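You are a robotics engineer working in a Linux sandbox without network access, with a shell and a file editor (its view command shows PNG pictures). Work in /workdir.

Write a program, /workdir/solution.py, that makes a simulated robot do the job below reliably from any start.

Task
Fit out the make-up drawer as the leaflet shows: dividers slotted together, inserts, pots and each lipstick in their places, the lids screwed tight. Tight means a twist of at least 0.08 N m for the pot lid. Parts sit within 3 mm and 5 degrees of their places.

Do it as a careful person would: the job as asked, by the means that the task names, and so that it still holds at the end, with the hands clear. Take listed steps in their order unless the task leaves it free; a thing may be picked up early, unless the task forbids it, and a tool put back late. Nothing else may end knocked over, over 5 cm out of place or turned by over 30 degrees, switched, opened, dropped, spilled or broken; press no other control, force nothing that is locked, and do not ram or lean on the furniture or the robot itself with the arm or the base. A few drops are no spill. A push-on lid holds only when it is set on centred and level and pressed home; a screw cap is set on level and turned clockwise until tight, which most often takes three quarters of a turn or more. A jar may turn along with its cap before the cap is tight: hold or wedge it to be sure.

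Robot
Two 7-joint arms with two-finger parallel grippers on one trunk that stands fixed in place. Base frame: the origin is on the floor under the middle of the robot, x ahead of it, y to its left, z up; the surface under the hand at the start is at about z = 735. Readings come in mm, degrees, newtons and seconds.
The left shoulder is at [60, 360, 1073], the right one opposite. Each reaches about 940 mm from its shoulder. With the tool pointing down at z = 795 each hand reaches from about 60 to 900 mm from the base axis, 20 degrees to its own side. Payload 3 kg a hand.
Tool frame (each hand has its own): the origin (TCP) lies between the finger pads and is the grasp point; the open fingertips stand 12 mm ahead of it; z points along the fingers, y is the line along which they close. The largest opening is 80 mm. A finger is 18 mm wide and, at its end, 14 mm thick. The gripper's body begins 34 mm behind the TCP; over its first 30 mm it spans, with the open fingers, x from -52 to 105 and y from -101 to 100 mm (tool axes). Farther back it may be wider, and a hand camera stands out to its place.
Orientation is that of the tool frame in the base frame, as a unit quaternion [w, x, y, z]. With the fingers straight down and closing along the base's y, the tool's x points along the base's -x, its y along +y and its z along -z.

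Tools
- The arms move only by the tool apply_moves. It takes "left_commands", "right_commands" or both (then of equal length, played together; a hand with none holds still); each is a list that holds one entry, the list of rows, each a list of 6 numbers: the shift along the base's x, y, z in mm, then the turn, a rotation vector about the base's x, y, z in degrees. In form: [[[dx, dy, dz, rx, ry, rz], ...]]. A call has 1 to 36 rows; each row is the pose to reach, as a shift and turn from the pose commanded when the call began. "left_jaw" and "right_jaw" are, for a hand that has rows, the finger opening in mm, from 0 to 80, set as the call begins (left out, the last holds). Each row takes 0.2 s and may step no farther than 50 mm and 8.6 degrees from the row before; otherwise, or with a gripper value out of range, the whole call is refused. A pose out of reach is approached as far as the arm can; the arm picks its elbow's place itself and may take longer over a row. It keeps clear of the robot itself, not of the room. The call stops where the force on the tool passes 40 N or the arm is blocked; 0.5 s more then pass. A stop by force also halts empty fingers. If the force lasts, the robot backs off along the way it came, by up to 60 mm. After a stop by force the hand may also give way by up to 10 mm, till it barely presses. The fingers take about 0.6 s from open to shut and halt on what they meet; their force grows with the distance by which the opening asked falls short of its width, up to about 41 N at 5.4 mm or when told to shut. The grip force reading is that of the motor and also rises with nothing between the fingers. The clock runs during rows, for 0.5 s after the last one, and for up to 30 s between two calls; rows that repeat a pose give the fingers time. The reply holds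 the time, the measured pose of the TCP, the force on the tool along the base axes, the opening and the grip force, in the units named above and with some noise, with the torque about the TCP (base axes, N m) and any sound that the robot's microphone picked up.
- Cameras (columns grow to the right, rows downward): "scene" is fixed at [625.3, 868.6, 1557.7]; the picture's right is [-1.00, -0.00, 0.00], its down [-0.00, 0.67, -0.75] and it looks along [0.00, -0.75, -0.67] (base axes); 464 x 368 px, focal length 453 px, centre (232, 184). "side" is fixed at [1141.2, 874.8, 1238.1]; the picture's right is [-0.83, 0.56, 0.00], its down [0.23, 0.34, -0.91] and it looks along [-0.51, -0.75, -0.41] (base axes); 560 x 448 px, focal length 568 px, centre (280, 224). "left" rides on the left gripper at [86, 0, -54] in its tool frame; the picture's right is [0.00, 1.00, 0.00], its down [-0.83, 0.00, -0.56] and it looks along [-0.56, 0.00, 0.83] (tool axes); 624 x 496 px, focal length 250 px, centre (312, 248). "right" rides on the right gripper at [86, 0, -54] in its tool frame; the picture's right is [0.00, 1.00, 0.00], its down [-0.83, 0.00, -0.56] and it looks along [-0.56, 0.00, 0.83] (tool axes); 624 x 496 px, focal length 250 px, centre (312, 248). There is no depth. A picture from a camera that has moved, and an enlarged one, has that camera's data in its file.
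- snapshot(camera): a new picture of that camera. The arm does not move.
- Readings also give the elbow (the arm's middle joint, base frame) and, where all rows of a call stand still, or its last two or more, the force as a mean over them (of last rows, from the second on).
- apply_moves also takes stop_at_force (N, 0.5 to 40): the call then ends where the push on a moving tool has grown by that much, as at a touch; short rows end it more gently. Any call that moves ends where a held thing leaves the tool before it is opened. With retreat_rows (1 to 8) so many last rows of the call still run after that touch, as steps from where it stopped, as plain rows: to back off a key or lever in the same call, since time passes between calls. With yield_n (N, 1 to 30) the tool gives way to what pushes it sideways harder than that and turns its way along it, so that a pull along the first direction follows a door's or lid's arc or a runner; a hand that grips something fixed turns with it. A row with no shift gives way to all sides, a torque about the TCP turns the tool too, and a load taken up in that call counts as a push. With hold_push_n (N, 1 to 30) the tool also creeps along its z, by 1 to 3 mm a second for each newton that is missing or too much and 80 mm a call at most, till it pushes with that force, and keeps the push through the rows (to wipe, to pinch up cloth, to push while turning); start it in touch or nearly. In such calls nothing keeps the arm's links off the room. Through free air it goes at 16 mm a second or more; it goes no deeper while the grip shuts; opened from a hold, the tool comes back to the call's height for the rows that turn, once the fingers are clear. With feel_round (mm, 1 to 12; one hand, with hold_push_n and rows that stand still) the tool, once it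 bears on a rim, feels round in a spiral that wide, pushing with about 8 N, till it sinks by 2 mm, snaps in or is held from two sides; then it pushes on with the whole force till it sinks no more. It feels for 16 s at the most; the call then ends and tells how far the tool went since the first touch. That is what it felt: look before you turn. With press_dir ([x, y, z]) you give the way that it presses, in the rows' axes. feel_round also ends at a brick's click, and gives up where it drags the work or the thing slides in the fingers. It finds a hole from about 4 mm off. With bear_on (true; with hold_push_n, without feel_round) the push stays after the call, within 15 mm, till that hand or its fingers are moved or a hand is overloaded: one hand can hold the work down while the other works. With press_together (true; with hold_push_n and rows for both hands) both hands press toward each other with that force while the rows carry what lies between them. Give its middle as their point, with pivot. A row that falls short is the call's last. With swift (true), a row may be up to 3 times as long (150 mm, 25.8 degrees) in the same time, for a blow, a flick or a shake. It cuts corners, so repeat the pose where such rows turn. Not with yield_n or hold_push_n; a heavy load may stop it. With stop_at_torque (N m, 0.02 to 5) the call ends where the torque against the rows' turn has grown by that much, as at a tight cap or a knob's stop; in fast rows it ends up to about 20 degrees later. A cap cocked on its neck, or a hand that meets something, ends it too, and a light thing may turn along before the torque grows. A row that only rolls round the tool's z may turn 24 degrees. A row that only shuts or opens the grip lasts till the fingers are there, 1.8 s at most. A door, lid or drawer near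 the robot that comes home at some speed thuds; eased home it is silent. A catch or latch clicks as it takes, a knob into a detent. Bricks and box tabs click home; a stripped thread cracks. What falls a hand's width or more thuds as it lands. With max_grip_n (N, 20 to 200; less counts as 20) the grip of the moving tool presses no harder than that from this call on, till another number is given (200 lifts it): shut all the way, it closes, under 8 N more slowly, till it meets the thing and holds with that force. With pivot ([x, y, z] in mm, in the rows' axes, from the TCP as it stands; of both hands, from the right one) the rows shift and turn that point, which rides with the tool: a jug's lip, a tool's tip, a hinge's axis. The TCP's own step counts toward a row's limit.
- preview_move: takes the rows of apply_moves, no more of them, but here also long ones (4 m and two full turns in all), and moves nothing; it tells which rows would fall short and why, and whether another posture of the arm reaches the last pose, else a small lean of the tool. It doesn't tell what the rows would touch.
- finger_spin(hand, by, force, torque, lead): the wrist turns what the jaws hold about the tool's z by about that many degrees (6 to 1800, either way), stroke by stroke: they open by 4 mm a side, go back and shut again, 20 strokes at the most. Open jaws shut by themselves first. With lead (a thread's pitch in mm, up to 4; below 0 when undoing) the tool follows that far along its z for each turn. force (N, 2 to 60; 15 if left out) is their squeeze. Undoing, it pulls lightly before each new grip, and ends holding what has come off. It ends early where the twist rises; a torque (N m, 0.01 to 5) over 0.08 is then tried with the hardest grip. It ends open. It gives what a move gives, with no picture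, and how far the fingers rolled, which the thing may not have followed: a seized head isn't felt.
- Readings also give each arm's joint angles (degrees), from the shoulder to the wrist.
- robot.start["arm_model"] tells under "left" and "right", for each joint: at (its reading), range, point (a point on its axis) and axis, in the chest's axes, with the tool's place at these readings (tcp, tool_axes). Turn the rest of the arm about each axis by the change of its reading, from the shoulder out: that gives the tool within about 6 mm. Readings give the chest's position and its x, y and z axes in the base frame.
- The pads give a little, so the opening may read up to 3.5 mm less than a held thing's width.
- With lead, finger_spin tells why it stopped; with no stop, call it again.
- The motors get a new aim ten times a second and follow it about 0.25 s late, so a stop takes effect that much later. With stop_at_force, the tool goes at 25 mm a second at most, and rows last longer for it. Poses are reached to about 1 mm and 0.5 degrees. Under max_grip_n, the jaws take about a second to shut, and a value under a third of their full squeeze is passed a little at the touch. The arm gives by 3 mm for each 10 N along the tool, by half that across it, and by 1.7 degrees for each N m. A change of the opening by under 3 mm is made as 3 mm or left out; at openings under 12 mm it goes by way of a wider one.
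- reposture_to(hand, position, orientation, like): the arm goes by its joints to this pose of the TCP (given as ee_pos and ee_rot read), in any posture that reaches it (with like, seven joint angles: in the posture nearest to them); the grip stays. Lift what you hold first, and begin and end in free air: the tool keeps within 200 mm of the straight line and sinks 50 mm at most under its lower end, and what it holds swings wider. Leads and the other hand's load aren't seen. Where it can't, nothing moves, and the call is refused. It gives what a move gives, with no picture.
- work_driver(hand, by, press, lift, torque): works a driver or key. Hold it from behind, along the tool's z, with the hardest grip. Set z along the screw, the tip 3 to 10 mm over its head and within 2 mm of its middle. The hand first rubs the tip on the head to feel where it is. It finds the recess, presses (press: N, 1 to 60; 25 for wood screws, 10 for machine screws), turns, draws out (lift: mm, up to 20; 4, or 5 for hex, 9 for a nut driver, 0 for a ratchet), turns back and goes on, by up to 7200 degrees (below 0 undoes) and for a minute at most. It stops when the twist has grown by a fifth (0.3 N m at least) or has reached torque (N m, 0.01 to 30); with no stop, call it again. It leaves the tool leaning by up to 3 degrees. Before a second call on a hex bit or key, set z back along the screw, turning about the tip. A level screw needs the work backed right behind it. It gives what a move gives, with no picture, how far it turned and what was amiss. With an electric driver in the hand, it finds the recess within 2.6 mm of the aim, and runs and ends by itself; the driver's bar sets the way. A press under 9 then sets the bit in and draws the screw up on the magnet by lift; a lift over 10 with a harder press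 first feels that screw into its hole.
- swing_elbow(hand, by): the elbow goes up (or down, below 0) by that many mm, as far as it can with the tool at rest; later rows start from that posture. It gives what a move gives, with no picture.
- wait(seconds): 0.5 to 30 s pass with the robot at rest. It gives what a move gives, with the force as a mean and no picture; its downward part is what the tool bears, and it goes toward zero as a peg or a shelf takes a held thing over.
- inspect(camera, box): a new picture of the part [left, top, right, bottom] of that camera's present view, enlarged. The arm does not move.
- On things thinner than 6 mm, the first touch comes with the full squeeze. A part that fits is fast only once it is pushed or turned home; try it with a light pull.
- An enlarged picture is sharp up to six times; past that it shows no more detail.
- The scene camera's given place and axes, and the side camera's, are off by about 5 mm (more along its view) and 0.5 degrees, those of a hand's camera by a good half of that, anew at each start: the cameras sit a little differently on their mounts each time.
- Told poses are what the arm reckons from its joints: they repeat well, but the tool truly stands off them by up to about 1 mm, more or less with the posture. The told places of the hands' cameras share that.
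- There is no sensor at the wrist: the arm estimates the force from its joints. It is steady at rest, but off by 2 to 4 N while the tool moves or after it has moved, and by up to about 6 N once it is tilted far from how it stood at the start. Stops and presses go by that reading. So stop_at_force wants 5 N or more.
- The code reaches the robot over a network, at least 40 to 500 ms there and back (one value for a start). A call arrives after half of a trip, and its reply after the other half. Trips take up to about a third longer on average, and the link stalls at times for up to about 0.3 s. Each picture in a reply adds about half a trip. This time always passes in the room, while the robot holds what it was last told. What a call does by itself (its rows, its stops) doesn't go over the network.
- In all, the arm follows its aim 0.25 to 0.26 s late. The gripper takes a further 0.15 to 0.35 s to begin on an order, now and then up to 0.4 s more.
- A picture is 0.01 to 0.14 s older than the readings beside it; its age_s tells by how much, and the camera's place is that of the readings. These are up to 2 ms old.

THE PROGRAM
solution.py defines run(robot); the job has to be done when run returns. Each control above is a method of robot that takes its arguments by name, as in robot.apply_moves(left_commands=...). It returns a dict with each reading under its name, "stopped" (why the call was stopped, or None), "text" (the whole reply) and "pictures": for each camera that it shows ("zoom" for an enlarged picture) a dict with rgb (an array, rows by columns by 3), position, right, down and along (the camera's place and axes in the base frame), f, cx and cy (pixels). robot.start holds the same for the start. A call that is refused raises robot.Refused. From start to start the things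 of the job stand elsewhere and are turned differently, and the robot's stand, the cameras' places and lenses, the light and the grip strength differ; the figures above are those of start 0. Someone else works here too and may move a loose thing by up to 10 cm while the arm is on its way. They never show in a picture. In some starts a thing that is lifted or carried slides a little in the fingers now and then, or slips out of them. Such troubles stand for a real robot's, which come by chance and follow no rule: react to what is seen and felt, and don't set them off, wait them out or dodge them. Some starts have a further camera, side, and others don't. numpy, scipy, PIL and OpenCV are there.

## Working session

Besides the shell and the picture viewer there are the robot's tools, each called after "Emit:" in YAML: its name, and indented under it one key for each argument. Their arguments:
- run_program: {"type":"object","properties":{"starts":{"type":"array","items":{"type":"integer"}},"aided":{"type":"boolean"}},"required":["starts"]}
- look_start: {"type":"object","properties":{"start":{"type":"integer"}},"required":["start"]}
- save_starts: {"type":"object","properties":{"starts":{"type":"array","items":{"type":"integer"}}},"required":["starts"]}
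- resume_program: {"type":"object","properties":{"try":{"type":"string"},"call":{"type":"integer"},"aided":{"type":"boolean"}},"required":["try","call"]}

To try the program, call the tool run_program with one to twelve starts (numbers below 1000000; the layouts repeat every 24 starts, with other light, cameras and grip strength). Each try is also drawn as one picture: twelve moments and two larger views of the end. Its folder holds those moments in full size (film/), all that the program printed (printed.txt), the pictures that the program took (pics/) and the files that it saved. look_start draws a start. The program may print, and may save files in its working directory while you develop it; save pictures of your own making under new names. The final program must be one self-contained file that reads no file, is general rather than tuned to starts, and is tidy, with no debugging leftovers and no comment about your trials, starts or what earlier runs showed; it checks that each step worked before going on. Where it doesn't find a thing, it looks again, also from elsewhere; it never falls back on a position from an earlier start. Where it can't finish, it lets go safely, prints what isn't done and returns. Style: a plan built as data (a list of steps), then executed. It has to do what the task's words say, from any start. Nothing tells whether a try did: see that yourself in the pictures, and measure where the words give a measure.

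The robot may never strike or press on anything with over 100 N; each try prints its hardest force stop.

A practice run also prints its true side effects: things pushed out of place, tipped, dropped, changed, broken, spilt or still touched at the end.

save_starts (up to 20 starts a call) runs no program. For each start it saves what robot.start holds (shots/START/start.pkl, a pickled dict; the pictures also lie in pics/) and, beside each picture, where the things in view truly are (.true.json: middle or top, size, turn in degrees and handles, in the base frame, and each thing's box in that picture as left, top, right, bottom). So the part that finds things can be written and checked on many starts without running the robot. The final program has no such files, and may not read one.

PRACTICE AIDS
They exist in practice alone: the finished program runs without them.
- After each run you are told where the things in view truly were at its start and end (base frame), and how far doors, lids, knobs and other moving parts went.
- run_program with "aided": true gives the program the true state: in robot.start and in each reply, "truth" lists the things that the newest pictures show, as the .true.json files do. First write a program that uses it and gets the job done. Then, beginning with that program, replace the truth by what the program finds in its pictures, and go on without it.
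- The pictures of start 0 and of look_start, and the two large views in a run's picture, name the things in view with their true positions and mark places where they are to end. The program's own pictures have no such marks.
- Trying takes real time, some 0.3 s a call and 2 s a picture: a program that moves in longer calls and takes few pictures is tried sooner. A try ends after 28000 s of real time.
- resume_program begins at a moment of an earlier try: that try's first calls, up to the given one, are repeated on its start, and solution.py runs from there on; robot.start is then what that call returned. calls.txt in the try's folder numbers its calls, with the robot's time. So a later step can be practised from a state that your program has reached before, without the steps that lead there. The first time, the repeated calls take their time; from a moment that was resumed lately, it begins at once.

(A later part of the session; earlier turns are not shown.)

```bash
cd /workdir && cat src/e_arm.py src/f_scene.py
```

```text
# ---------------------------------------------------------------- one arm

class Trouble(Exception):
    """Something went wrong that a fresh attempt may mend."""


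class FellShort(Trouble):
    """An arm did not get to a pose from the posture that it was in."""


class Arm:
    """An arm with its gripper and camera. pose, width and force are its newest readings."""

    def __init__(self, robot, side):
        self.robot, self.side = robot, side
        self.sign = 1 if side == 'left' else -1
        model = robot.start['arm_model'][side]
        self.shoulder = np.add(robot.start['chest position'], model['point'][1])
        self.roll_range, self.easy_joints = model['range'][6], model['at']
        self.parking = tool_pose(346, 525 * self.sign, 1100, 0)
        self.note(robot.start)
        self.lens = View(robot.snapshot(camera=side)['pictures'][side])
        self.camera = inv(self.pose) @ self.lens.told
        self.mount, self.white = np.eye(4), 210.0

    def note(self, reply):
        w, x, y, z = reply[self.side + '_ee_rot']
        self.pose = np.eye(4)
        self.pose[:3, :3], self.pose[:3, 3] = Rotation.from_quat([x, y, z, w]).as_matrix(), reply[self.side + '_ee_pos']
        self.width = reply[self.side + '_gripper_width']
        self.force = np.array(reply[self.side + '_wrist_force'])
        self.elbow = np.array(reply[self.side + '_elbow'])
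        return reply['stopped']

    @property
    def body(self):
        return [(hand_shape(round(self.width), True), self.pose)]

    def posture(self, tool):
        """The wrist's distance from the shoulder, the arm's azimuth and the last joint's angle for a tool pose."""
        axis = tool[:3, 2]
        flange = tool[:3, 3] - 207 * axis - self.shoulder
        outward = flange - (flange @ axis) * axis
        middle = np.mean(self.roll_range)
        roll = middle + wrap(self.sign * (heading_of(tool) - bearing(flange)) - middle)
        return norm(flange - 88 * outward / norm(outward)), bearing(flange), roll

    def strain(self, tool, margin=0):
        """Zero for an easy pose, rising toward the arm's limits, infinite beyond them."""
        stretch, _, roll = self.posture(tool)
        spare = min(roll - self.roll_range[0], self.roll_range[1] - roll) - margin
        if not 188 < stretch < 708 or spare < 12 or norm(tool[:2, 3]) < 230:
            return np.inf
        return max(0, stretch - 660) / 20 + max(0, 290 - stretch) / 20 + max(0, 45 - spare) / 10

    def strain_below(self, tool):
        """The worst strain on the way down to a pose."""
        return max(self.strain(tool), self.strain(at_height(tool, TABLE + 150)))

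    def line(self, a, b, step=45.0, turn=8.0):
        """Poses from a straight to b, eased at both ends, turning the way that the last joint can."""
        (_, azimuth_a, roll_a), (_, azimuth_b, roll_b) = self.posture(a), self.posture(b)
        swing = azimuth_b - azimuth_a + self.sign * (roll_b - roll_a)
        rest = untwist(inv(frame(yaw=swing) @ a) @ b) * [0, 0, 0, 1, 1, 1]
        shift = b[:3, 3] - a[:3, 3]
        count = int(max(norm(shift) / step, (abs(swing) + norm(rest)) / turn) + 0.5) + 1
        poses = []
        for t in np.r_[(np.arange(count) + 0.5) / count, 1]:
            poses.append(frame(yaw=t * swing) @ a @ twist(t * rest))
            poses[-1][:3, 3] = a[:3, 3] + t * shift
        return poses

    def commands(self, poses):
        rows, last = [], np.zeros(3)
        for pose in poses:
            turn = untwist(pose @ inv(self.pose))[3:]
            last = min(turn, turn * (1 - 360 / max(norm(turn), 1e-6)), key=lambda t: norm(t - last))
            rows.append(np.r_[pose[:3, 3] - self.pose[:3, 3], last].round(3).tolist())
        return {self.side + '_commands': [rows]}

    def reaches(self, waypoints):
        poses = [p for a, b in zip([self.pose] + waypoints, waypoints) for p in self.line(a, b, 2000, 120)]
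        return 'every row is in reach' in self.robot.preview_move(**self.commands(poses[:36]))['text']

    def play(self, poses, jaw=None, **options):
        """Run through the poses, a row each. Tells why it was stopped, if it was."""
        if jaw is not None:
            options[self.side + '_jaw'] = float(jaw)
        stopped = self.note(self.robot.apply_moves(**self.commands(poses), **options))
        if stopped and 'left the tool' in stopped:
            raise Trouble(f'something slipped out of the {self.side} hand')
        return stopped

    def go(self, target, step=45.0, jaw=None):
        """Move through free air."""
        for _ in range(2):
            poses = self.line(self.pose, target, step) + [target]
            for part in np.array_split(poses, len(poses) // 21 + 1):
                if self.play(part, jaw):
                    raise Trouble(f'the {self.side} arm was stopped on its way')
            if norm(self.pose[:3, 3] - target[:3, 3]) < 3 and norm(untwist(self.pose @ inv(target))[3:]) < 2:
                return
        raise FellShort(f'the {self.side} arm fell short')

    def raise_elbow(self):
        """Bring the elbow back up if turning the hand has swung it far out."""
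        azimuth = self.posture(self.pose)[1]
        if abs(apply(inv(frame(*self.shoulder, azimuth)), self.elbow)[1]) > 150:
            before = self.elbow
            self.note(self.robot.swing_elbow(hand=self.side, by=300))
            log('elbow', self.side, before, self.elbow)

    def unwind(self):
        """Go as near to the parking spot as can be, and take up an easy posture there."""
        spot = self.parking
        for target in (at_height(self.pose, spot[2, 3]), spot):
            with suppress(FellShort):
                self.go(target)
        x, y, z, w = Rotation.from_matrix(spot[:3, :3]).as_quat()
        self.note(self.robot.reposture_to(hand=self.side, position=spot[:3, 3].tolist(), orientation=[w, x, y, z],
                                          like=self.easy_joints))

    def feel(self, target, force=7.0, step=4.0):
        """Move slowly until something is touched. Tells whether it was."""
        poses = self.line(self.pose, target, max(step, norm(target[:3, 3] - self.pose[:3, 3]) / 30), 2.0)
        return bool(self.play(poses, stop_at_force=force))

    def jaws(self, opening):
        self.play([self.pose] * 5, opening)
        return self.width

    def look(self, points=None):
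        """A picture from the hand, enlarged on the points if there are any."""
        size = np.array(self.lens.rgb.shape[1::-1])
        low, high = np.zeros(2), size
        if points is not None:
            uv = self.lens.project(apply(self.lens.told @ inv(self.pose @ self.camera @ self.mount), points))
            low, high = np.clip([uv.min(0), uv.max(0)], 0, size)
            half = size * np.clip(((high - low + 12) / size).max(), 1 / 6, 1) / 2
            middle = np.clip((low + high) / 2, half, size - half)
            low, high = middle - half, middle + half
        if (high - low)[0] < 0.9 * size[0]:
            box = np.rint(np.r_[low, high]).astype(int).tolist()
            picture = self.robot.inspect(camera=self.side, box=box)['pictures']['zoom']
        else:
            picture = self.robot.snapshot(camera=self.side)['pictures'][self.side]
        view = View(picture, self.mount, self.white)
        self.pose = view.told @ inv(self.camera)
        view.blockers.append((hand_shape(round(self.width)), self.pose))
        return view

    def aimed(self, target, height, heading, pitch):
        """The tool pose at a height from which the camera looks at a point."""
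        tool = tool_pose(0, 0, height, heading, pitch)
        camera = tool @ self.camera
        hit = camera[:3, 3] + camera[:3, 2] * (target[2] - camera[2, 3]) / camera[2, 2]
        return frame(*(target[:2] - hit[:2])) @ tool


# ---------------------------------------------------------------- what is where

class Thing:
    """A thing on the table. It rides along with its carrier, which is an arm, another thing or nothing."""

    def __init__(self, kind, pose, carrier=None):
        self.kind, self.shape, self.carrier = kind, kind.shape, carrier
        self.pose, self.failed_grips = pose, []

    @property
    def pose(self):
        return self.local if self.carrier is None else self.carrier.pose @ self.local

    @pose.setter
    def pose(self, pose):
        self.local = pose if self.carrier is None else inv(self.carrier.pose) @ pose

    def hand_to(self, carrier):
        pose, self.carrier = self.pose, carrier
        self.pose = pose

    @property
    def corners(self):
        return apply(self.pose, self.shape.corners)

    @property
    def outline(self):
        return hull(self.corners)


class Scene:
    """The two arms and all that is known of the things around them."""

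    def __init__(self, robot):
        self.robot = robot
        self.arms = [Arm(robot, 'left'), Arm(robot, 'right')]
        self.things, self.missing = [], []
        self.drawer = self.leaflet = self.rack = None

    def add(self, kind, pose, carrier=None):
        self.things.append(Thing(kind, pose, carrier))
        return self.things[-1]

    def bodies(self, *without):
        return [(t.shape, t.pose) for t in self.things if t not in without]

    def loose(self):
        """The parts that stand on the table."""
        return [t for t in self.things if t.carrier is None and t.kind.hold]

    def riders(self, holder):
        return [t for t in self.things if t.carrier is holder]

    def forget(self, thing):
        """Count a thing as missing, so that it is sought anew around where it was."""
        thing.hand_to(None)
        self.things.remove(thing)
        self.missing.append(thing)

    def lose(self, *things):
        for thing in things:
            self.forget(thing)
        raise Trouble('not where it was: ' + ', '.join(t.kind.name for t in things))

    # ---- moving about

    def clearance(self, points, *without):
        """How near any of the points come to the table or to a thing."""
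        least = points[:, 2].min() - TABLE
        for thing in self.things:
            if thing not in without and not isinstance(thing.carrier, Arm):
                corners = thing.corners
                near = points[((points > corners.min(0) - 25) & (points < corners.max(0) + 25)).all(1)]
                if len(near):
                    least = min(least, -thing.shape.depth(thing.pose, near).max())
        return least

    def other(self, arm):
        return self.arms[self.arms[0] is arm]

    def load(self, arm):
        return next((t for t in self.things if t.carrier is arm), None)

    def park(self, arm):
        if norm(arm.pose[:3, 3] - arm.parking[:3, 3]) > 20:
            self.route(arm, arm.parking)

    def travel(self, arm, target, jaw=None):
        """Take an arm to a pose, with the other one out of its way."""
        self.park(self.other(arm))
        self.route(arm, target, jaw)

    def route(self, arm, target, jaw=None):
        try:
            self.cross(arm, target, jaw)
        except FellShort:
            log('UNWIND', arm.side)
            arm.unwind()
            self.cross(arm, target, jaw)

    def cross(self, arm, target, jaw):
        """Rise, cross over at the lowest height that clears everything, and come down."""
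        held = self.load(arm)
        skin = hand_points(80 if held is None else round(arm.width))
        if held:
            skin = np.vstack([skin, apply(held.local, held.shape.corners)])
        lowest = min(apply(arm.pose, skin)[:, 2].min() - arm.pose[2, 3], apply(target, skin)[:, 2].min() - target[2, 3])
        for height in TABLE - lowest + np.array([68, 84, 120, 170, 230, 290]):
            start, end = (at_height(p, max(p[2, 3], height)) for p in (arm.pose, target))
            swept = np.vstack([apply(p, skin) for p in arm.line(start, end, 25, 6)])
            if self.leaflet and self.clearance(swept) > 10:
                break
        if start[2, 3] > arm.pose[2, 3] + 3:
            arm.go(start)
        arm.go(end, jaw=jaw)
        arm.raise_elbow()
        if end[2, 3] > target[2, 3]:
            arm.go(target)

    def viewpoint(self, arm, target, height, turn=0.0):
        """A pose that the arm can take, at about that height and heading, to look at a point; None if there is none."""
        azimuth = bearing(target - arm.shoulder)
        for share, pitch, lift in itertools.product((1, 0.6, 0), (-12, 0, 12, 24), (0, 60)):
            tool = arm.aimed(target, height + lift, azimuth + share * turn, pitch)
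            if arm.strain(tool) < 2 and self.clearance(apply(tool, hand_points(80))) > 25 and arm.reaches([tool]):
                return tool
        return None

    def glance(self, arm, target, height, turn=0.0, points=None):
        """A list with the picture from such a viewpoint, empty if there is none."""
        self.park(self.other(arm))
        tool = self.viewpoint(arm, target, height, turn)
        if tool is None:
            return []
        self.travel(arm, tool, 80)
        return [arm.look(points)]

    def nearest_arm(self, point):
        return min(self.arms, key=lambda arm: norm(arm.shoulder - point))


class Surveyor(Scene):
    """Finds things with the cameras."""

    # ---- the first survey

    def find_drawer(self):
        pictures = self.robot.start['pictures'].values()
        found = max((spot_drawer(View(p)) for p in pictures), key=lambda f: f.score)
        for x, y in itertools.product((650, 400), (0, 400, -400)):
            if found.score < 0.6:
                aim = np.array([x, y, TABLE])
                found = max([found] + [spot_drawer(v) for v in self.glance(self.nearest_arm(aim), aim, HIGH)],
                            key=lambda f: f.score)
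        if found.score < 0.5:
            raise Trouble('the drawer is not to be seen')
        self.drawer = self.add(DRAWER, levelled(found.pose, TABLE))

    def overview(self, arm):
        """Pictures from above of this arm's share of the table around the drawer."""
        aims = apply(self.drawer.pose, np.c_[disc(1, 8) * [280, 230], np.zeros(8)])
        stops = [(aim, 0) for aim in aims if self.nearest_arm(aim) is arm]
        stops += [(self.drawer.pose[:3, 3], turn) for turn in (-60, 60)]
        return [view for aim, turn in stops for view in self.glance(arm, aim, HIGH, turn)]

    def calibrate(self, arm, views):
        """Learn from pictures of the empty drawer how the hand's camera truly sits and what white looks like in it."""
        fits = [calibrate(views, self.drawer.pose @ frame(yaw=turn)) for turn in (0, 180)]
        found, mount = max(fits, key=lambda f: f[0].score)
        if found.score < 0.45:
            raise Trouble(f'the {arm.side} camera does not make out the drawer')
        self.drawer.pose, arm.mount, arm.white = found.pose, mount, white_of(views, found.pose)
        for view in views:
            view.pose, view.white = view.told @ mount, arm.white

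    def survey(self):
        self.things, self.leaflet = [], None
        self.find_drawer()
        arms = sorted(self.arms, key=lambda arm: -norm(arm.shoulder - self.drawer.pose[:3, 3]))
        shots = {arm: self.overview(arm) for arm in arms}
        for arm in arms:
            if shots[arm]:
                self.calibrate(arm, shots[arm])
        self.leaflet = self.find_leaflet(sum(shots.values(), []))
        for arm in arms[::-1]:
            for turn, height in ((-120, 170), (-60, 130), (0, 110), (40, 150), (80, 130)):
                shots[arm] += self.glance(arm, self.drawer.pose[:3, 3], TABLE + height, turn * arm.sign)
            if shots[arm]:
                self.calibrate(arm, shots[arm])
        return sum(shots.values(), [])

    def candidates(self, kind, views, centre, half, count, *without):
        """Places near a centre that look like a kind of thing and are not taken by a known one."""
        step, yaws = {'leaflet': (8, range(0, 360, 5)), 'rack': (5, range(0, 360, 5)),
                      'lipstick stand': (3, range(0, 90, 10))}.get(kind.name, (3, [0]))
        known = [t for t in self.things if t not in without and not isinstance(t.carrier, Arm)]
        big = [(t.shape, t.pose) for t in known if t in (self.drawer, self.leaflet)]
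        return scan(kind, views, centre, half, step, yaws, count, [t.outline for t in known], big)

    def find_leaflet(self, views):
        pose, match = self.candidates(LEAFLET, views, self.drawer.pose[:3, 3], 450, 1)[0]
        if match < 0.3:
            raise Trouble('the leaflet is not to be seen')
        return self.add(LEAFLET, fit(LEAFLET.shape, pose, views, [10, 10, 0, 0, 0, 3], [12, 12, 0, 0, 0, 4],
                                     others=self.bodies(), reaches=(5, 4, 3)).pose)

    def find_rack(self, views):
        pose, match = self.candidates(RACK, views, self.drawer.pose[:3, 3], 520, 1)[0]
        if match < 0.45:
            raise Trouble('the rack of dividers is not to be seen')
        self.rack = self.add(RACK, pose)
        for y in RACK_SLOTS:
            self.add(LONG if y > 0 else SHORT, pose @ frame(0, y, RACK_FLOOR), self.rack)
        self.rack.pose = self.rack_home = self.fit_holder(self.rack, pose, views, [3, 3, 0, 0, 0, 2], [12, 12, 0, 0, 0, 4]).pose

    def fit_holder(self, holder, pose, views, sigma, spans):
        """Fit the rack or the drawer together with the dividers that stand in it."""
        dividers = [t for t in self.riders(holder) if t.kind in DIVIDERS]
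        shape = holder.shape
        for divider in dividers:
            shape = shape.plus(divider.shape, divider.local)
        return fit(shape, pose, views, sigma, spans, others=self.bodies(holder, *dividers))

    def find(self, kind, views, centre, half, count, *without):
        """The poses of up to so many upright things of a kind, the surest first."""
        rated = []
        for pose, match in self.candidates(kind, views, centre, half, count + 2, *without):
            if match > 0.25:
                found = settle(kind, pose, views, self.bodies(*without))
                rated.append((match * found.score, found.pose))
        return [pose for rating, pose in sorted(rated, key=lambda r: -r[0]) if rating > 0.17][:count]

    def take_stock(self):
        """Find the drawer, the leaflet, the rack and all the loose parts."""
        views = self.survey()
        self.find_rack(views)
        for kind, count in STOCK:
            for pose in self.find(kind, views, self.drawer.pose[:3, 3], 540, count):
                self.add(kind, pose)
        self.table = hull(np.vstack([t.corners for t in self.loose() + [self.drawer]]))

    # ---- finding things again

    def search_host(self, host, views, radius):
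        """The best fit of the drawer or the rack, tried at many poses around where it was."""
        starts = [levelled(host.pose, TABLE) @ frame(x, y, 0, yaw) for x, y in lattice(*[np.arange(-radius, radius + 1, 30)] * 2)
                  for yaw in (-20, -10, 0, 10, 20) if np.hypot(x, y) < radius + 15]
        return max((self.fit_holder(host, start, views, [3, 3, 0, 0, 0, 2], [16, 16, 0, 0, 0, 5]) for start in starts),
                   key=lambda f: f.score * min(f.count, 400) ** 0.5)

    def sight_host(self, arm, host, views):
        """Measure anew where the drawer, the rack or a thing in the drawer stands."""
        level = levelled(host.pose, TABLE if host.carrier is None else TABLE + FLOOR)
        sigma = [3, 3, 1, 0.2, 0.2, 1] if host is self.drawer else [2, 2, 0.7, 0.2, 0.2, 2]
        found = self.fit_holder(host, level, views, sigma, [4, 4, 0, 0, 0, 0])
        log('host', host.kind.name, untwist(inv(level) @ found.pose), found.score, found.count)
        if found.score > 0.55:
            host.pose = found.pose
            return
        holder = host.carrier or host
        found = self.search_host(holder, [arm.look()], 0)
        if found.score < 0.55:
            back = arm.pose
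            arm.go(at_height(back, TABLE + 220))
            found = self.search_host(holder, [arm.look()], 120)
        log('host sought', untwist(inv(holder.pose) @ found.pose), found.score, found.count)
        if found.score < 0.55:
            raise Trouble(f'the {holder.kind.name} is not to be seen')
        holder.pose = found.pose

    def gone(self, things, views):
        """Those of the things that the views show not to be where they were."""
        fits = [refit(t.shape, t.pose, views, self.bodies(t)) for t in things]
        log('  watch', [(t.kind.name, round(float(f.score), 2), f.count) for t, f in zip(things, fits) if f.count > 30])
        return [t for t, found in zip(things, fits) if found.count > 30 and found.score < 0.35]

    def free_slots(self, *without):
        taken = [t.local[1, 3] for t in self.riders(self.rack) if t not in without]
        return [y for y in RACK_SLOTS if all(abs(y - other) > 10 for other in taken)]

    def seek(self, kind, centre, *hunches):
        """Look for one more thing of a kind around a point, from more sides if need be. Tells whether it was found."""
        arm, centre, views = self.nearest_arm(centre), np.r_[centre[:2], TABLE], []
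        area = centre + np.c_[disc(120 + kind.shape.size.max() / 2), np.zeros(16)]
        for stops in (((0, 290), (-50, 220), (50, 220)), ((-110, 250), (110, 250))):
            views += [view for turn, height in stops for view in self.glance(arm, centre, TABLE + height, turn, area)]
            if not views:
                continue
            for thing in self.gone(self.loose(), views):
                self.forget(thing)
            found = self.fit_holder(self.rack, self.rack.pose, views, [2, 2, 0, 0, 0, 2], [6, 6, 0, 0, 0, 3])
            if found.score > 0.55 and found.count > 300:
                self.rack.pose = found.pose
            slots = [self.rack.pose @ frame(x, y, RACK_FLOOR) for y in self.free_slots() for x in range(-24, 25, 8)]
            found = locate(kind, views, self.bodies(), centre, 130, list(hunches) + slots * (kind in DIVIDERS))
            log('sought', kind.name, found.score, found.count, 'tilt', round(tilt_of(found.pose)), 'lean', round(norm(lean_of(found.pose))), apply(found.pose, kind.shape.middle) - centre, 'in drawer', apply(inv(self.drawer.pose) @ found.pose, kind.shape.middle), 'in rack', apply(inv(self.rack.pose) @ found.pose, kind.shape.middle))
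            if found.score > 0.55 and found.count > 60:
                self.admit(kind, found.pose)
                return True
        return False

    def admit(self, kind, pose):
        """Note a thing that was found; a divider that stands in a slot rides with the rack."""
        thing = self.add(kind, pose)
        x, y, z = (inv(self.rack.pose) @ pose)[:3, 3]
        slot = min(RACK_SLOTS, key=lambda slot: abs(slot - y))
        if kind in DIVIDERS and tilt_of(pose) < 6 and abs(x) < 60 and abs(y - slot) < 2 and abs(z - RACK_FLOOR) < 3:
            thing.carrier, thing.local = self.rack, frame(x, slot, RACK_FLOOR)

    def seek_missing(self):
        for _ in range(8):
            if self.missing:
                thing = self.missing.pop(0)
                stood = [thing.pose] * int(thing.corners[:, 2].min() < TABLE + RIM)
                self.seek(thing.kind, apply(thing.pose, thing.shape.middle), *stood)

    def seek_everywhere(self, kind):
        views = [view for arm in self.arms for view in self.overview(arm)]
        tried = []
        for _, pose in guesses(kind, views, self.bodies(), self.drawer.pose[:3, 3], 540):
            if gap(kind.shape.footprint(pose), self.table) < 150 and all(apart(pose, other) > 80 for other in tried):
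                tried.append(pose)
                if self.seek(kind, apply(pose, kind.shape.middle)):
                    return True
        return False
```

```bash
cd /workdir && cat src/g_handle.py src/g_pass.py
```

```text
# ---------------------------------------------------------------- picking and placing

# A place for a thing: its host (None: the table), its pose in the host, the height there of the first edge that it has to
# pass on the way down, how exactly it is lined up over that edge, how far aside it keeps until then, and the least drop.
Place = namedtuple('Place', 'host pose mouth room aside drop', defaults=((0, 0), 0))
# A grip: the tool's pose and the side that it comes from, both in the thing's frame, the width and depth held, and its pitch.
Grip = namedtuple('Grip', 'pose side width depth pitch cost')
# One way to carry a thing: the opening to take it with, the pose that it is to have in its host,
# the opening to leave it with, and how far above that pose the fingers must let go.
Way = namedtuple('Way', 'arm grip opening goal release drop', defaults=(None,) * 4)


def face_grips(shape, face, hold):
    """The grips from the side that the z of a face's frame points to."""
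    found, body = [], hand_points(80)[hand_points(80)[:, 2] < -30]
    for heading, offset, depth, pitch in itertools.product(hold.headings, hold.offsets, hold.depths, range(-28, 29, 7)):
        height = hold.top - depth + depth / 2 * np.cos(np.radians(pitch)) + 9 * abs(np.sin(np.radians(pitch)))
        pose = face @ frame(0, 0, height, heading) @ tool_pose(-offset, 0, 0, 0, pitch) @ frame(z=depth / 2 - FINGERTIP)
        if shape.depth(np.eye(4), apply(pose, body)).max() < -5:
            cost = abs(pitch) / 7 + abs(offset) / 40 + (hold.depths[0] - depth) / 3
            found.append(Grip(pose, face[:3, 2], hold.width, depth, pitch, cost))
    return found


@lru_cache
def top_grips(shape, hold):
    return face_grips(shape, np.eye(4), hold)


@lru_cache
def side_grips(shape, box):
    """The grips on a block from its other sides. The fingers close across it, and along its height only if they must."""
    found = []
    for face in FACES[1:]:
        size = abs(face[:3, :3]) @ box
        base = frame(z=box[2] / 2) @ inv(face) @ frame(z=-size[2] / 2)
        axes = [k for k in (0, 1) if size[k] < 62]
        for k in [k for k in axes if abs(face[k, 2]) < 0.5] or axes:
            end = max(size[1 - k] / 2 - 10, 0) if box[0] != 40 else 0
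            offsets = np.linspace(-end, end, 2 * int(np.ceil(end / 24)) + 1)
            depths = sorted({min(depth, size[2] - 0.5) for depth in (14, 8)}, reverse=True)
            found += face_grips(shape, base, Hold(size[k], size[2], depths, (90 - 90 * k, 270 - 90 * k), offsets))
    return found


def tool_at(pose, grip, back=0.0):
    """The tool's pose for a grip on a thing at a pose, so far back along its way in."""
    return pose @ frame(*back * grip.side) @ grip.pose


def frame_of(host):
    return np.eye(4) if host is None else host.pose


def pressing(point, heading, pitch):
    """The tool pose at which the lowest edge of the fingertips lies across a point."""
    return tool_pose(*point, heading, pitch) @ frame(-9 * np.sign(pitch), 0, -FINGERTIP)


class Handler(Surveyor):
    """Takes things up and sets them into their places."""

    # ---- choosing a way

    def hand_room(self, tool, opening, thing):
        return self.clearance(apply(tool, hand_points(opening)), thing)

    def opening_for(self, thing, start, grip):
        """The cost and the widest opening with which the fingers fit around a thing, or None."""
        tool = tool_at(start, grip, max(0, 7 - grip.depth))
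        for cost, slack, margin in ((0, 7, 3), (0.7, 4.5, 1.5), (2, 2.5, 0.7), (3, 1.5, 0.3)):
            opening = max(grip.width + 2 * slack, 13)
            if self.hand_room(tool, opening, thing) > margin:
                return cost, opening
        return None

    def release_for(self, thing, way, place):
        """The cost, the opening and the drop with which the fingers can let go of a thing, or None."""
        tool = frame_of(place.host) @ way.goal @ way.grip.pose
        guided = min(0.55 * (place.mouth - place.pose[2, 3]), 15)
        for drop, (cost, slack) in itertools.product(np.arange(place.drop, guided + 0.1, 2), ((0, 4), (0.3, 1.5))):
            opening = max(way.grip.width + 2 * slack, 13)
            if self.hand_room(raised(tool, drop), opening, thing) > 0.6:
                return cost + (drop - place.drop) / 6, opening, drop
        return None

    def takings(self, thing, start, grips):
        """The arms and grips that reach a thing at a pose from above, with their costs."""
        for arm, grip in itertools.product(self.arms, grips):
            slant = np.degrees(np.arccos(np.clip(start[2, :3] @ grip.side, -1, 1)))
            if slant < 48:
                setbacks = sum(abs(grip.pose[:3, 1] @ other.pose[:3, 1]) > 0.9 for other in thing.failed_grips)
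                strain = arm.strain_below(start @ grip.pose) + (arm.pose[2, 3] > HIGH)
                yield grip.cost + slant / 10 + 2 * setbacks + strain, Way(arm, grip)

    def ways(self, thing, start, place, takings=None):
        """The ways to carry a thing from a pose to a place, or just to take it, with their costs, the easiest first."""
        if takings is None:
            takings = self.takings(thing, start, top_grips(thing.shape, thing.kind.hold))
        options, order = [], itertools.count()

        def offer(cost, way):
            if cost < np.inf:
                heapq.heappush(options, (cost, next(order), way))

        for taking in takings:
            offer(*taking)
        while options:
            cost, _, way = heapq.heappop(options)
            if way.opening is None:
                if taking := self.opening_for(thing, start, way.grip):
                    offer(cost + taking[0], way._replace(opening=taking[1]))
            elif place is None or way.release:
                yield cost, way
            elif way.goal is None:
                roll = way.arm.posture(start @ way.grip.pose)[2]
                for turn in range(0, 360, thing.kind.period or 45):
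                    goal = place.pose @ frame(yaw=turn)
                    leave = frame_of(place.host) @ goal @ way.grip.pose
                    offer(cost + way.arm.strain_below(leave) + abs(roll - way.arm.posture(leave)[2]) / 150, way._replace(goal=goal))
            elif leaving := self.release_for(thing, way, place):
                offer(cost + leaving[0], way._replace(release=leaving[1], drop=leaving[2]))

    def effort(self, thing, start, place):
        return next(self.ways(thing, start, place), [np.inf])[0]

    def onward(self, thing, way, place):
        """The cost and the easiest way to a place with a given arm and grip; None if there is none."""
        return next(self.ways(thing, thing.pose, place, [(0, Way(*way[:3]))]), None)

    def choose(self, thing, place, takings=None):
        """The easiest way that the robot confirms it can follow, or None."""
        for cost, way in itertools.islice(self.ways(thing, thing.pose, place, takings), 20):
            self.park(self.other(way.arm))
            ends = [thing.pose] if place is None else [thing.pose, frame_of(place.host) @ way.goal]
            stops = [[at_height(tool, TABLE + 150), tool] for tool in (end @ way.grip.pose for end in ends)]
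            if way.arm.reaches([pose for over, tool in stops for pose in (over, tool, over)]):
                log('way', thing.kind.name, way.arm.side, 'cost', float(cost), 'at', way.grip.pose[:3, 3], 'pitch', round(pitch_of(thing.pose @ way.grip.pose)), 'stretch', [round(way.arm.posture(s[1])[0]) for s in stops], way.opening, way.release, way.drop)
                return way
        return None

    # ---- picking

    def watch(self, arm, thing):
        """Make sure that the things that stand around one are still where they were."""
        if gone := self.gone([t for t in self.loose() if t is not thing and apart(t.pose, thing.pose) < 160], [arm.look()]):
            self.lose(*gone)

    def relook(self, arm, thing):
        """Find a thing anew from close by."""
        if thing.carrier is self.rack:
            views = [arm.look()]
            self.sight_host(arm, self.rack, views)
            found = fit(thing.shape, thing.pose, views, [2, 0.3, 0, 0, 0, 0.2], [5, 0, 0, 0, 0, 0], others=self.bodies(thing))
        else:
            views = [arm.look(np.vstack([thing.corners + [x, y, 0] for x, y in square(12)]))]
            if tilt_of(thing.pose) < 1 and thing.kind not in DIVIDERS:
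                found = settle(thing.kind, thing.pose, views, self.bodies(thing))
                found = found._replace(pose=nearest_twin(found.pose, thing.pose, thing.kind.period))
            else:
                found = refit(thing.shape, thing.pose, views, self.bodies(thing))
        log('relook', thing.kind.name, untwist(inv(thing.pose) @ found.pose), found.score, found.count)
        if found.count > 25:
            if found.score < 0.5:
                self.lose(thing)
            thing.pose = found.pose

    def close_on(self, thing, way):
        """Feel down to a grip and shut the fingers. A flat thing is taken with the fingertips on what it lies on."""
        arm, grip = way.arm, way.grip
        arm.feel(tool_at(thing.pose, grip, -2 * (grip.depth < 6)))
        short = norm(arm.pose[:3, 3] - tool_at(thing.pose, grip)[:3, 3])
        log('grip', thing.kind.name, untwist(inv(tool_at(thing.pose, grip)) @ arm.pose))
        if short > 3.5 or not max(grip.width - 5, 1.5) < arm.jaws(0) < grip.width + 2.5:
            thing.failed_grips.append(grip)
            arm.jaws(way.opening)
            arm.go(tool_at(thing.pose, grip, grip.depth + 15), 10)
            raise Trouble(f'the fingers did not get hold of the {thing.kind.name}')

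    def grasp(self, thing, way):
        arm, grip = way.arm, way.grip
        clear = max(grip.depth, thing.kind.hold.depths[0])
        self.travel(arm, raised(tool_at(thing.pose, grip, clear + 12), 48), way.opening)
        self.relook(arm, thing)
        self.watch(arm, thing)
        arm.go(tool_at(thing.pose, grip, clear + 12))
        self.relook(arm, thing)
        if self.hand_room(tool_at(thing.pose, grip, max(0, 7 - grip.depth)), way.opening, thing) < -0.5:
            raise Trouble(f'the fingers have no room around the {thing.kind.name}')
        self.close_on(thing, way)

    def take_over(self, thing, way):
        """Note that a thing is in a hand now, squared and centred by the fingers."""
        thing.hand_to(way.arm)
        off = untwist(thing.local @ way.grip.pose)
        thing.way, thing.gripped = way, twist(off * [thing.kind is not POT, 0, 1, 0, 1, 0]) @ inv(way.grip.pose)

    def pick(self, thing, way):
        self.grasp(thing, way)
        stood, thing.origin = tilt_of(thing.pose) < 1, (way.arm, way.arm.pose)
        self.take_over(thing, way)
        way.arm.go(raised(way.arm.pose, 25), 8)
        if not stood:
            self.sight_load(way.arm, thing, [way.arm.look(), way.arm.look(thing.corners)], 0)

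    # ---- placing

    def sight_load(self, arm, thing, views, doubt=0.08):
        """Measure where the held thing sits in the hand: as it was gripped, unless a slide fits clearly better."""
        start, others = arm.pose @ thing.gripped, self.bodies(thing) + self.other(arm).body
        pivot = arm.pose @ inv(tool_pose(0, 0, 0, 0, thing.way.grip.pitch))
        sigma = [1, 0.7, 0.3, 0.2, 0.2, 0.5] if thing.kind in DIVIDERS else [1, 0.7, 0.7, 0.5, 1, 2]
        firm = fit(thing.shape, start, views, sigma, [2, thing.kind not in DIVIDERS, 0, 0, 0, 0], pivot, others)
        slid = max((fit(thing.shape, pivot @ frame(z=-down) @ inv(pivot) @ start, views, np.add(sigma, [0, 0, 2, 0, 2, 0]),
                        [0, 1, 3, 0, 8, 0], pivot, others) for down in (-2, 2, 7, 12)), key=lambda f: f.score)
        best = slid if slid.score > firm.score + doubt else firm
        log('load', 'SLID' * (best is slid), *[x for f in (firm, slid) for x in (untwist(inv(pivot) @ f.pose @ inv(start) @ pivot), f.score)], best.count, arm.width)
        if best.score < 0.25:
            raise Trouble(f'the {thing.kind.name} is not to be seen in the hand')
        thing.pose = best.pose
        if best is slid:
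            thing.gripped = thing.local

    def sight(self, arm, thing, host):
        views = [arm.look(None if host in (self.drawer, self.rack, None) else host.corners), arm.look(thing.corners)]
        self.sight_load(arm, thing, views)
        if host is not None:
            self.sight_host(arm, host, views)

    def line_up(self, arm, thing, place, way):
        """Bring the held thing exactly over the mouth of its place, judged by the worst corner of its foot."""
        foot = thing.shape.corners[thing.shape.corners[:, 2] < 1]
        for _ in range(6):
            self.sight(arm, thing, place.host)
            goal = frame_of(place.host) @ at_height(way.goal, place.mouth + 2.5)
            miss = abs(apply(inv(goal) @ thing.pose, foot) - foot)
            log('miss', miss.max(0))
            if miss[:, :2].max() < place.room and miss[:, 2].max() < 1.5:
                return
            arm.feel(goal @ inv(thing.local), step=2)

    def lower(self, arm, thing, place, way):
        """Lower the lined-up thing into its place. Tells whether it went all the way in."""
        bottom = (frame_of(place.host) @ way.goal)[2, 3] + way.drop
        if thing.kind in DIVIDERS:
            # An end that misses its groove tips the divider in the fingers with hardly any force.
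            arm.feel(raised(arm.pose, max(-13, bottom - thing.pose[2, 3])), step=1.5)
            self.sight_load(arm, thing, [arm.look()])
            if tilt_of(thing.pose) > 2.5:
                return False
        arm.feel(raised(arm.pose, bottom - thing.pose[2, 3] - 3 * (way.drop == 0)), step=1.5)
        log('down', thing.pose[2, 3] - bottom, untwist(inv(frame_of(place.host) @ way.goal) @ thing.pose), arm.force)
        return thing.pose[2, 3] - bottom < 2.5

    def put(self, thing, place, way):
        arm = way.arm
        gate = frame(*place.aside) @ at_height(way.goal, place.mouth + 2.5)
        above = frame_of(place.host) @ gate
        self.travel(arm, at_height(above, max(TABLE + 72, above[2, 3] + 20)) @ inv(thing.local))
        self.sight(arm, thing, place.host)
        arm.go(at_height(frame_of(place.host) @ gate, thing.pose[2, 3]) @ inv(thing.local))
        if arm.feel(frame_of(place.host) @ gate @ inv(thing.local)):
            raise Trouble(f'the {thing.kind.name} met something on its way down')
        for _ in range(4):
            self.line_up(arm, thing, place, way)
            start = arm.pose
            if self.lower(arm, thing, place, way):
                break
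            log('RETRY')
            arm.go(raised(start, 3), 4)
        else:
            raise Trouble(f'the {thing.kind.name} did not go in')
        thing.hand_to(place.host)
        thing.local, thing.failed_grips = way.goal, []
        arm.jaws(way.release)
        arm.go(raised(arm.pose, thing.kind.hold.depths[0] + 35), 8)

    # ---- pressing with the fingertips

    def reach_down(self, point, opening, *without):
        """The arm and the tool pose with which the fingertips most easily press on a point."""
        options = []
        for arm, pitch, turn in itertools.product(self.arms, (0, 7, 14, 21, -7, -14), range(0, 360, 15)):
            tool = pressing(point, heading_of(arm.pose) + turn, pitch)
            options.append((arm.strain_below(tool) + abs(pitch) / 7 + abs(wrap(turn)) / 90 + 2 * (arm.pose[2, 3] > HIGH), arm, tool))
        for cost, arm, tool in sorted(options, key=lambda option: option[0]):
            if cost < np.inf and self.clearance(apply(raised(tool, 2), hand_points(opening)), *without) > 1:
                return arm, tool
        raise Trouble('the fingertips cannot get there')

    def touch(self, arm, tool, force=6, above=4):
        """Feel down to a pose at which the fingertips should meet something. Gives how much higher they met it."""
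        arm.go(raised(tool, above), 8)
        if not arm.feel(raised(tool, -8 - force / 3), force, 1.5):
            raise Trouble('the fingertips met nothing')
        return arm.pose[2, 3] - tool[2, 3]

    def rub(self, arm, centre, target, turn, push):
        """Press the touching fingertips on a thing, draw its centre to a target, turn it about that, and lift off."""
        touch, down = inv(frame(*centre)) @ arm.pose, dict(hold_push_n=push, press_dir=[0, 0, -1])
        arm.play([arm.pose] * 6, **down)
        shares = np.r_[np.linspace(0, 1, int(norm(target - centre) / 4) + 2)[1:], np.ones(int(abs(turn) / 8.3) + 2)]
        turns = np.r_[np.linspace(0, turn, len(shares) - 1), turn]
        rows = [frame(*centre + share * (target - centre), 0, angle) @ touch for share, angle in zip(shares, turns)]
        for part in np.array_split(rows, len(rows) // 37 + 1):
            arm.play([at_height(row, arm.pose[2, 3]) for row in part], **down)
        log('rub', arm.side, round(pitch_of(arm.pose)), turn, push, 'off', arm.pose[:2, 3] - rows[-1][:2, 3], arm.force)
        arm.play([raised(arm.pose, dz) for dz in (4, 12, 22, 32, 32)])


# ---------------------------------------------------------------- turning things over, from hand to hand

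STAND_OFF = 190


def hands_apart(first, second):
    """Whether two hands can hold a thing with these grips, and come and go, without touching."""
    for grip, other in ((first, second), (second, first)):
        solid, points = hand_shape(round(other.width + 12), True), hand_points(round(grip.width + 12))
        for back, other_back in ((0, 0), (20, 0), (50, 0), (0, 20), (0, 50)):
            if solid.depth(tool_at(np.eye(4), other, other_back), apply(tool_at(np.eye(4), grip, back), points)).max() > -4:
                return False
    return True


class Passer(Handler):
    """Brings a thing that lies the wrong way up into a grip from above by passing it from hand to hand."""

    def meetings(self, thing, ways):
        """Poses of a thing over the table in which two hands can hold it, each from its own side, the easiest first."""
        left, right = (apply(way.grip.pose, [0, 0, -250]) for way in sorted(ways, key=lambda way: -way.arm.sign))
        square_up = twist([0, 0, 0, *Rotation.align_vectors([[0, 1, 0]], [left - right])[0].as_rotvec(degrees=True)])
        options = []
        for x, y in lattice(range(380, 681, 60), range(-240, 241, 60)):
            inside, beside = -gap(square(1, x, y), self.table), gap(square(1, x, y), self.drawer.outline)
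            for roll, turn in itertools.product(range(0, 360, 15) if inside > 0 else (), (-25, 0, 25)):
                pose = frame(x, y, TABLE + 130, bearing((x, y)) + turn) @ twist([0, 0, 0, 0, roll, 0]) @ square_up
                pose = pose @ frame(*-thing.shape.middle)
                dips = [(pose @ way.grip.pose)[2, 2] for way in ways]
                if max(dips) < 0.15 and max(abs((pose @ way.grip.pose)[2, 1]) for way in ways) < 0.8:
                    strain = sum(way.arm.strain(tool_at(pose, way.grip, back), 30) for way in ways for back in (0, STAND_OFF))
                    cost = strain + 2 * sum(dips) + abs(turn) / 50 + max(0, 3 - inside / 40) + np.clip(1.5 - beside / 40, 0, 1.5)
                    options.append((cost, pose))
        for cost, pose in sorted(options, key=lambda option: option[0])[:60]:
            hands = [apply(tool_at(pose, way.grip, back), hand_points(80)) for way in ways for back in (0, 60, 120, STAND_OFF)]
            points = np.vstack(hands + [apply(pose, thing.shape.points)])
            if cost < np.inf and apply(inv(self.leaflet.pose), points)[:, 1].max() < 40:
                for lift in range(-70, 80, 15):
                    if self.clearance(points + [0, 0, lift], thing) > 22:
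                        yield raised(pose, lift)
                        break

    def chain(self, thing, place):
        """The easiest row of grips, in one hand after the other, that ends with a way to a place; None if there is none."""
        tops, sides = top_grips(thing.shape, thing.kind.hold), side_grips(thing.shape, thing.kind.box)
        nexts = {arm: [(6 + grip.cost, Way(arm, grip, grip.width + 12)) for grip in sides if grip.pitch == 0] for arm in self.arms}
        for arm, grip in itertools.product(self.arms, tops):
            way = Way(arm, grip, max(grip.width + 12, 13))
            cost, onward = self.onward(thing, way, place) or (9, None)
            if onward or thing.kind not in DIVIDERS:
                nexts[arm].append((grip.cost + cost, way._replace(goal=place.pose)))
        firsts = itertools.islice(self.ways(thing, thing.pose, None, self.takings(thing, thing.pose, sides + tops)), 40)
        order = itertools.count()
        options = [(cost, next(order), [way]) for cost, way in firsts]
        for _ in range(4000):
            if not options:
                break
            cost, _, ways = heapq.heappop(options)
            if len(ways) > 1 and not hands_apart(ways[-2].grip, ways[-1].grip):
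                continue
            if ways[-1].goal is None:
                for more, way in nexts[self.other(ways[-1].arm)]:
                    if len(ways) < 2 or way.goal is not None:
                        heapq.heappush(options, (cost + more, next(order), ways + [way]))
            elif all(next(self.meetings(thing, pair), None) is not None for pair in zip(ways, ways[1:])):
                log('chain', cost, [(w.arm.side, w.grip.side.round(), w.grip.pose[:3, 3].round(), w.grip.pitch) for w in ways])
                return ways
        return None

    def hand_over(self, thing, way):
        """Pass a held thing to the other hand, which takes it in a given way."""
        giver, taker = thing.way, way.arm
        self.park(taker)
        for pose in itertools.islice(self.meetings(thing, [giver, way]), 12):
            offer, start = pose @ inv(thing.local), tool_at(pose, way.grip, STAND_OFF)
            if giver.arm.reaches([raised(offer, 60), offer, tool_at(pose, giver.grip, STAND_OFF)]):
                if taker.reaches([start, pose @ way.grip.pose]):
                    break
        else:
            raise Trouble(f'the hands cannot meet to pass on the {thing.kind.name}')
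        log('meeting', apply(pose, thing.shape.middle), offer[:3, 2], start[:3, 2])
        self.route(giver.arm, offer)
        self.sight_load(giver.arm, thing, [giver.arm.look(), giver.arm.look(thing.corners)], 0)
        self.route(taker, tool_at(thing.pose, way.grip, STAND_OFF), way.opening)
        try:
            for back in (60, 15):
                taker.go(tool_at(thing.pose, way.grip, way.grip.depth + back), 25)
                pivot = frame(*apply(thing.pose, thing.shape.middle)) @ frame(*-taker.pose[:3, 3]) @ taker.pose
                found = fit(thing.shape, thing.pose, [taker.look(thing.corners)], [2, 2, 1, 1, 1, 1], [4, 4, 0, 0, 0, 0], pivot,
                            self.bodies(thing) + giver.arm.body)
                log('offered', untwist(inv(pivot) @ found.pose @ inv(thing.pose) @ pivot), found.score, found.count)
                if found.score < 0.4:
                    raise Trouble(f'the {thing.kind.name} is not to be seen in the {giver.arm.side} hand')
                thing.pose = found.pose
            self.close_on(thing, way)
        except Trouble:
            taker.go(tool_at(thing.pose, way.grip, STAND_OFF), 25, way.opening)
            self.park(taker)
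            raise
        retreat = frame(*thing.pose[:3, :3] @ giver.grip.side * STAND_OFF) @ giver.arm.pose
        self.take_over(thing, way)
        giver.arm.jaws(giver.grip.width + 12)
        giver.arm.go(retreat, 20)
        self.park(giver.arm)
        self.sight_load(taker, thing, [taker.look(), taker.look(thing.corners)], 0)
```

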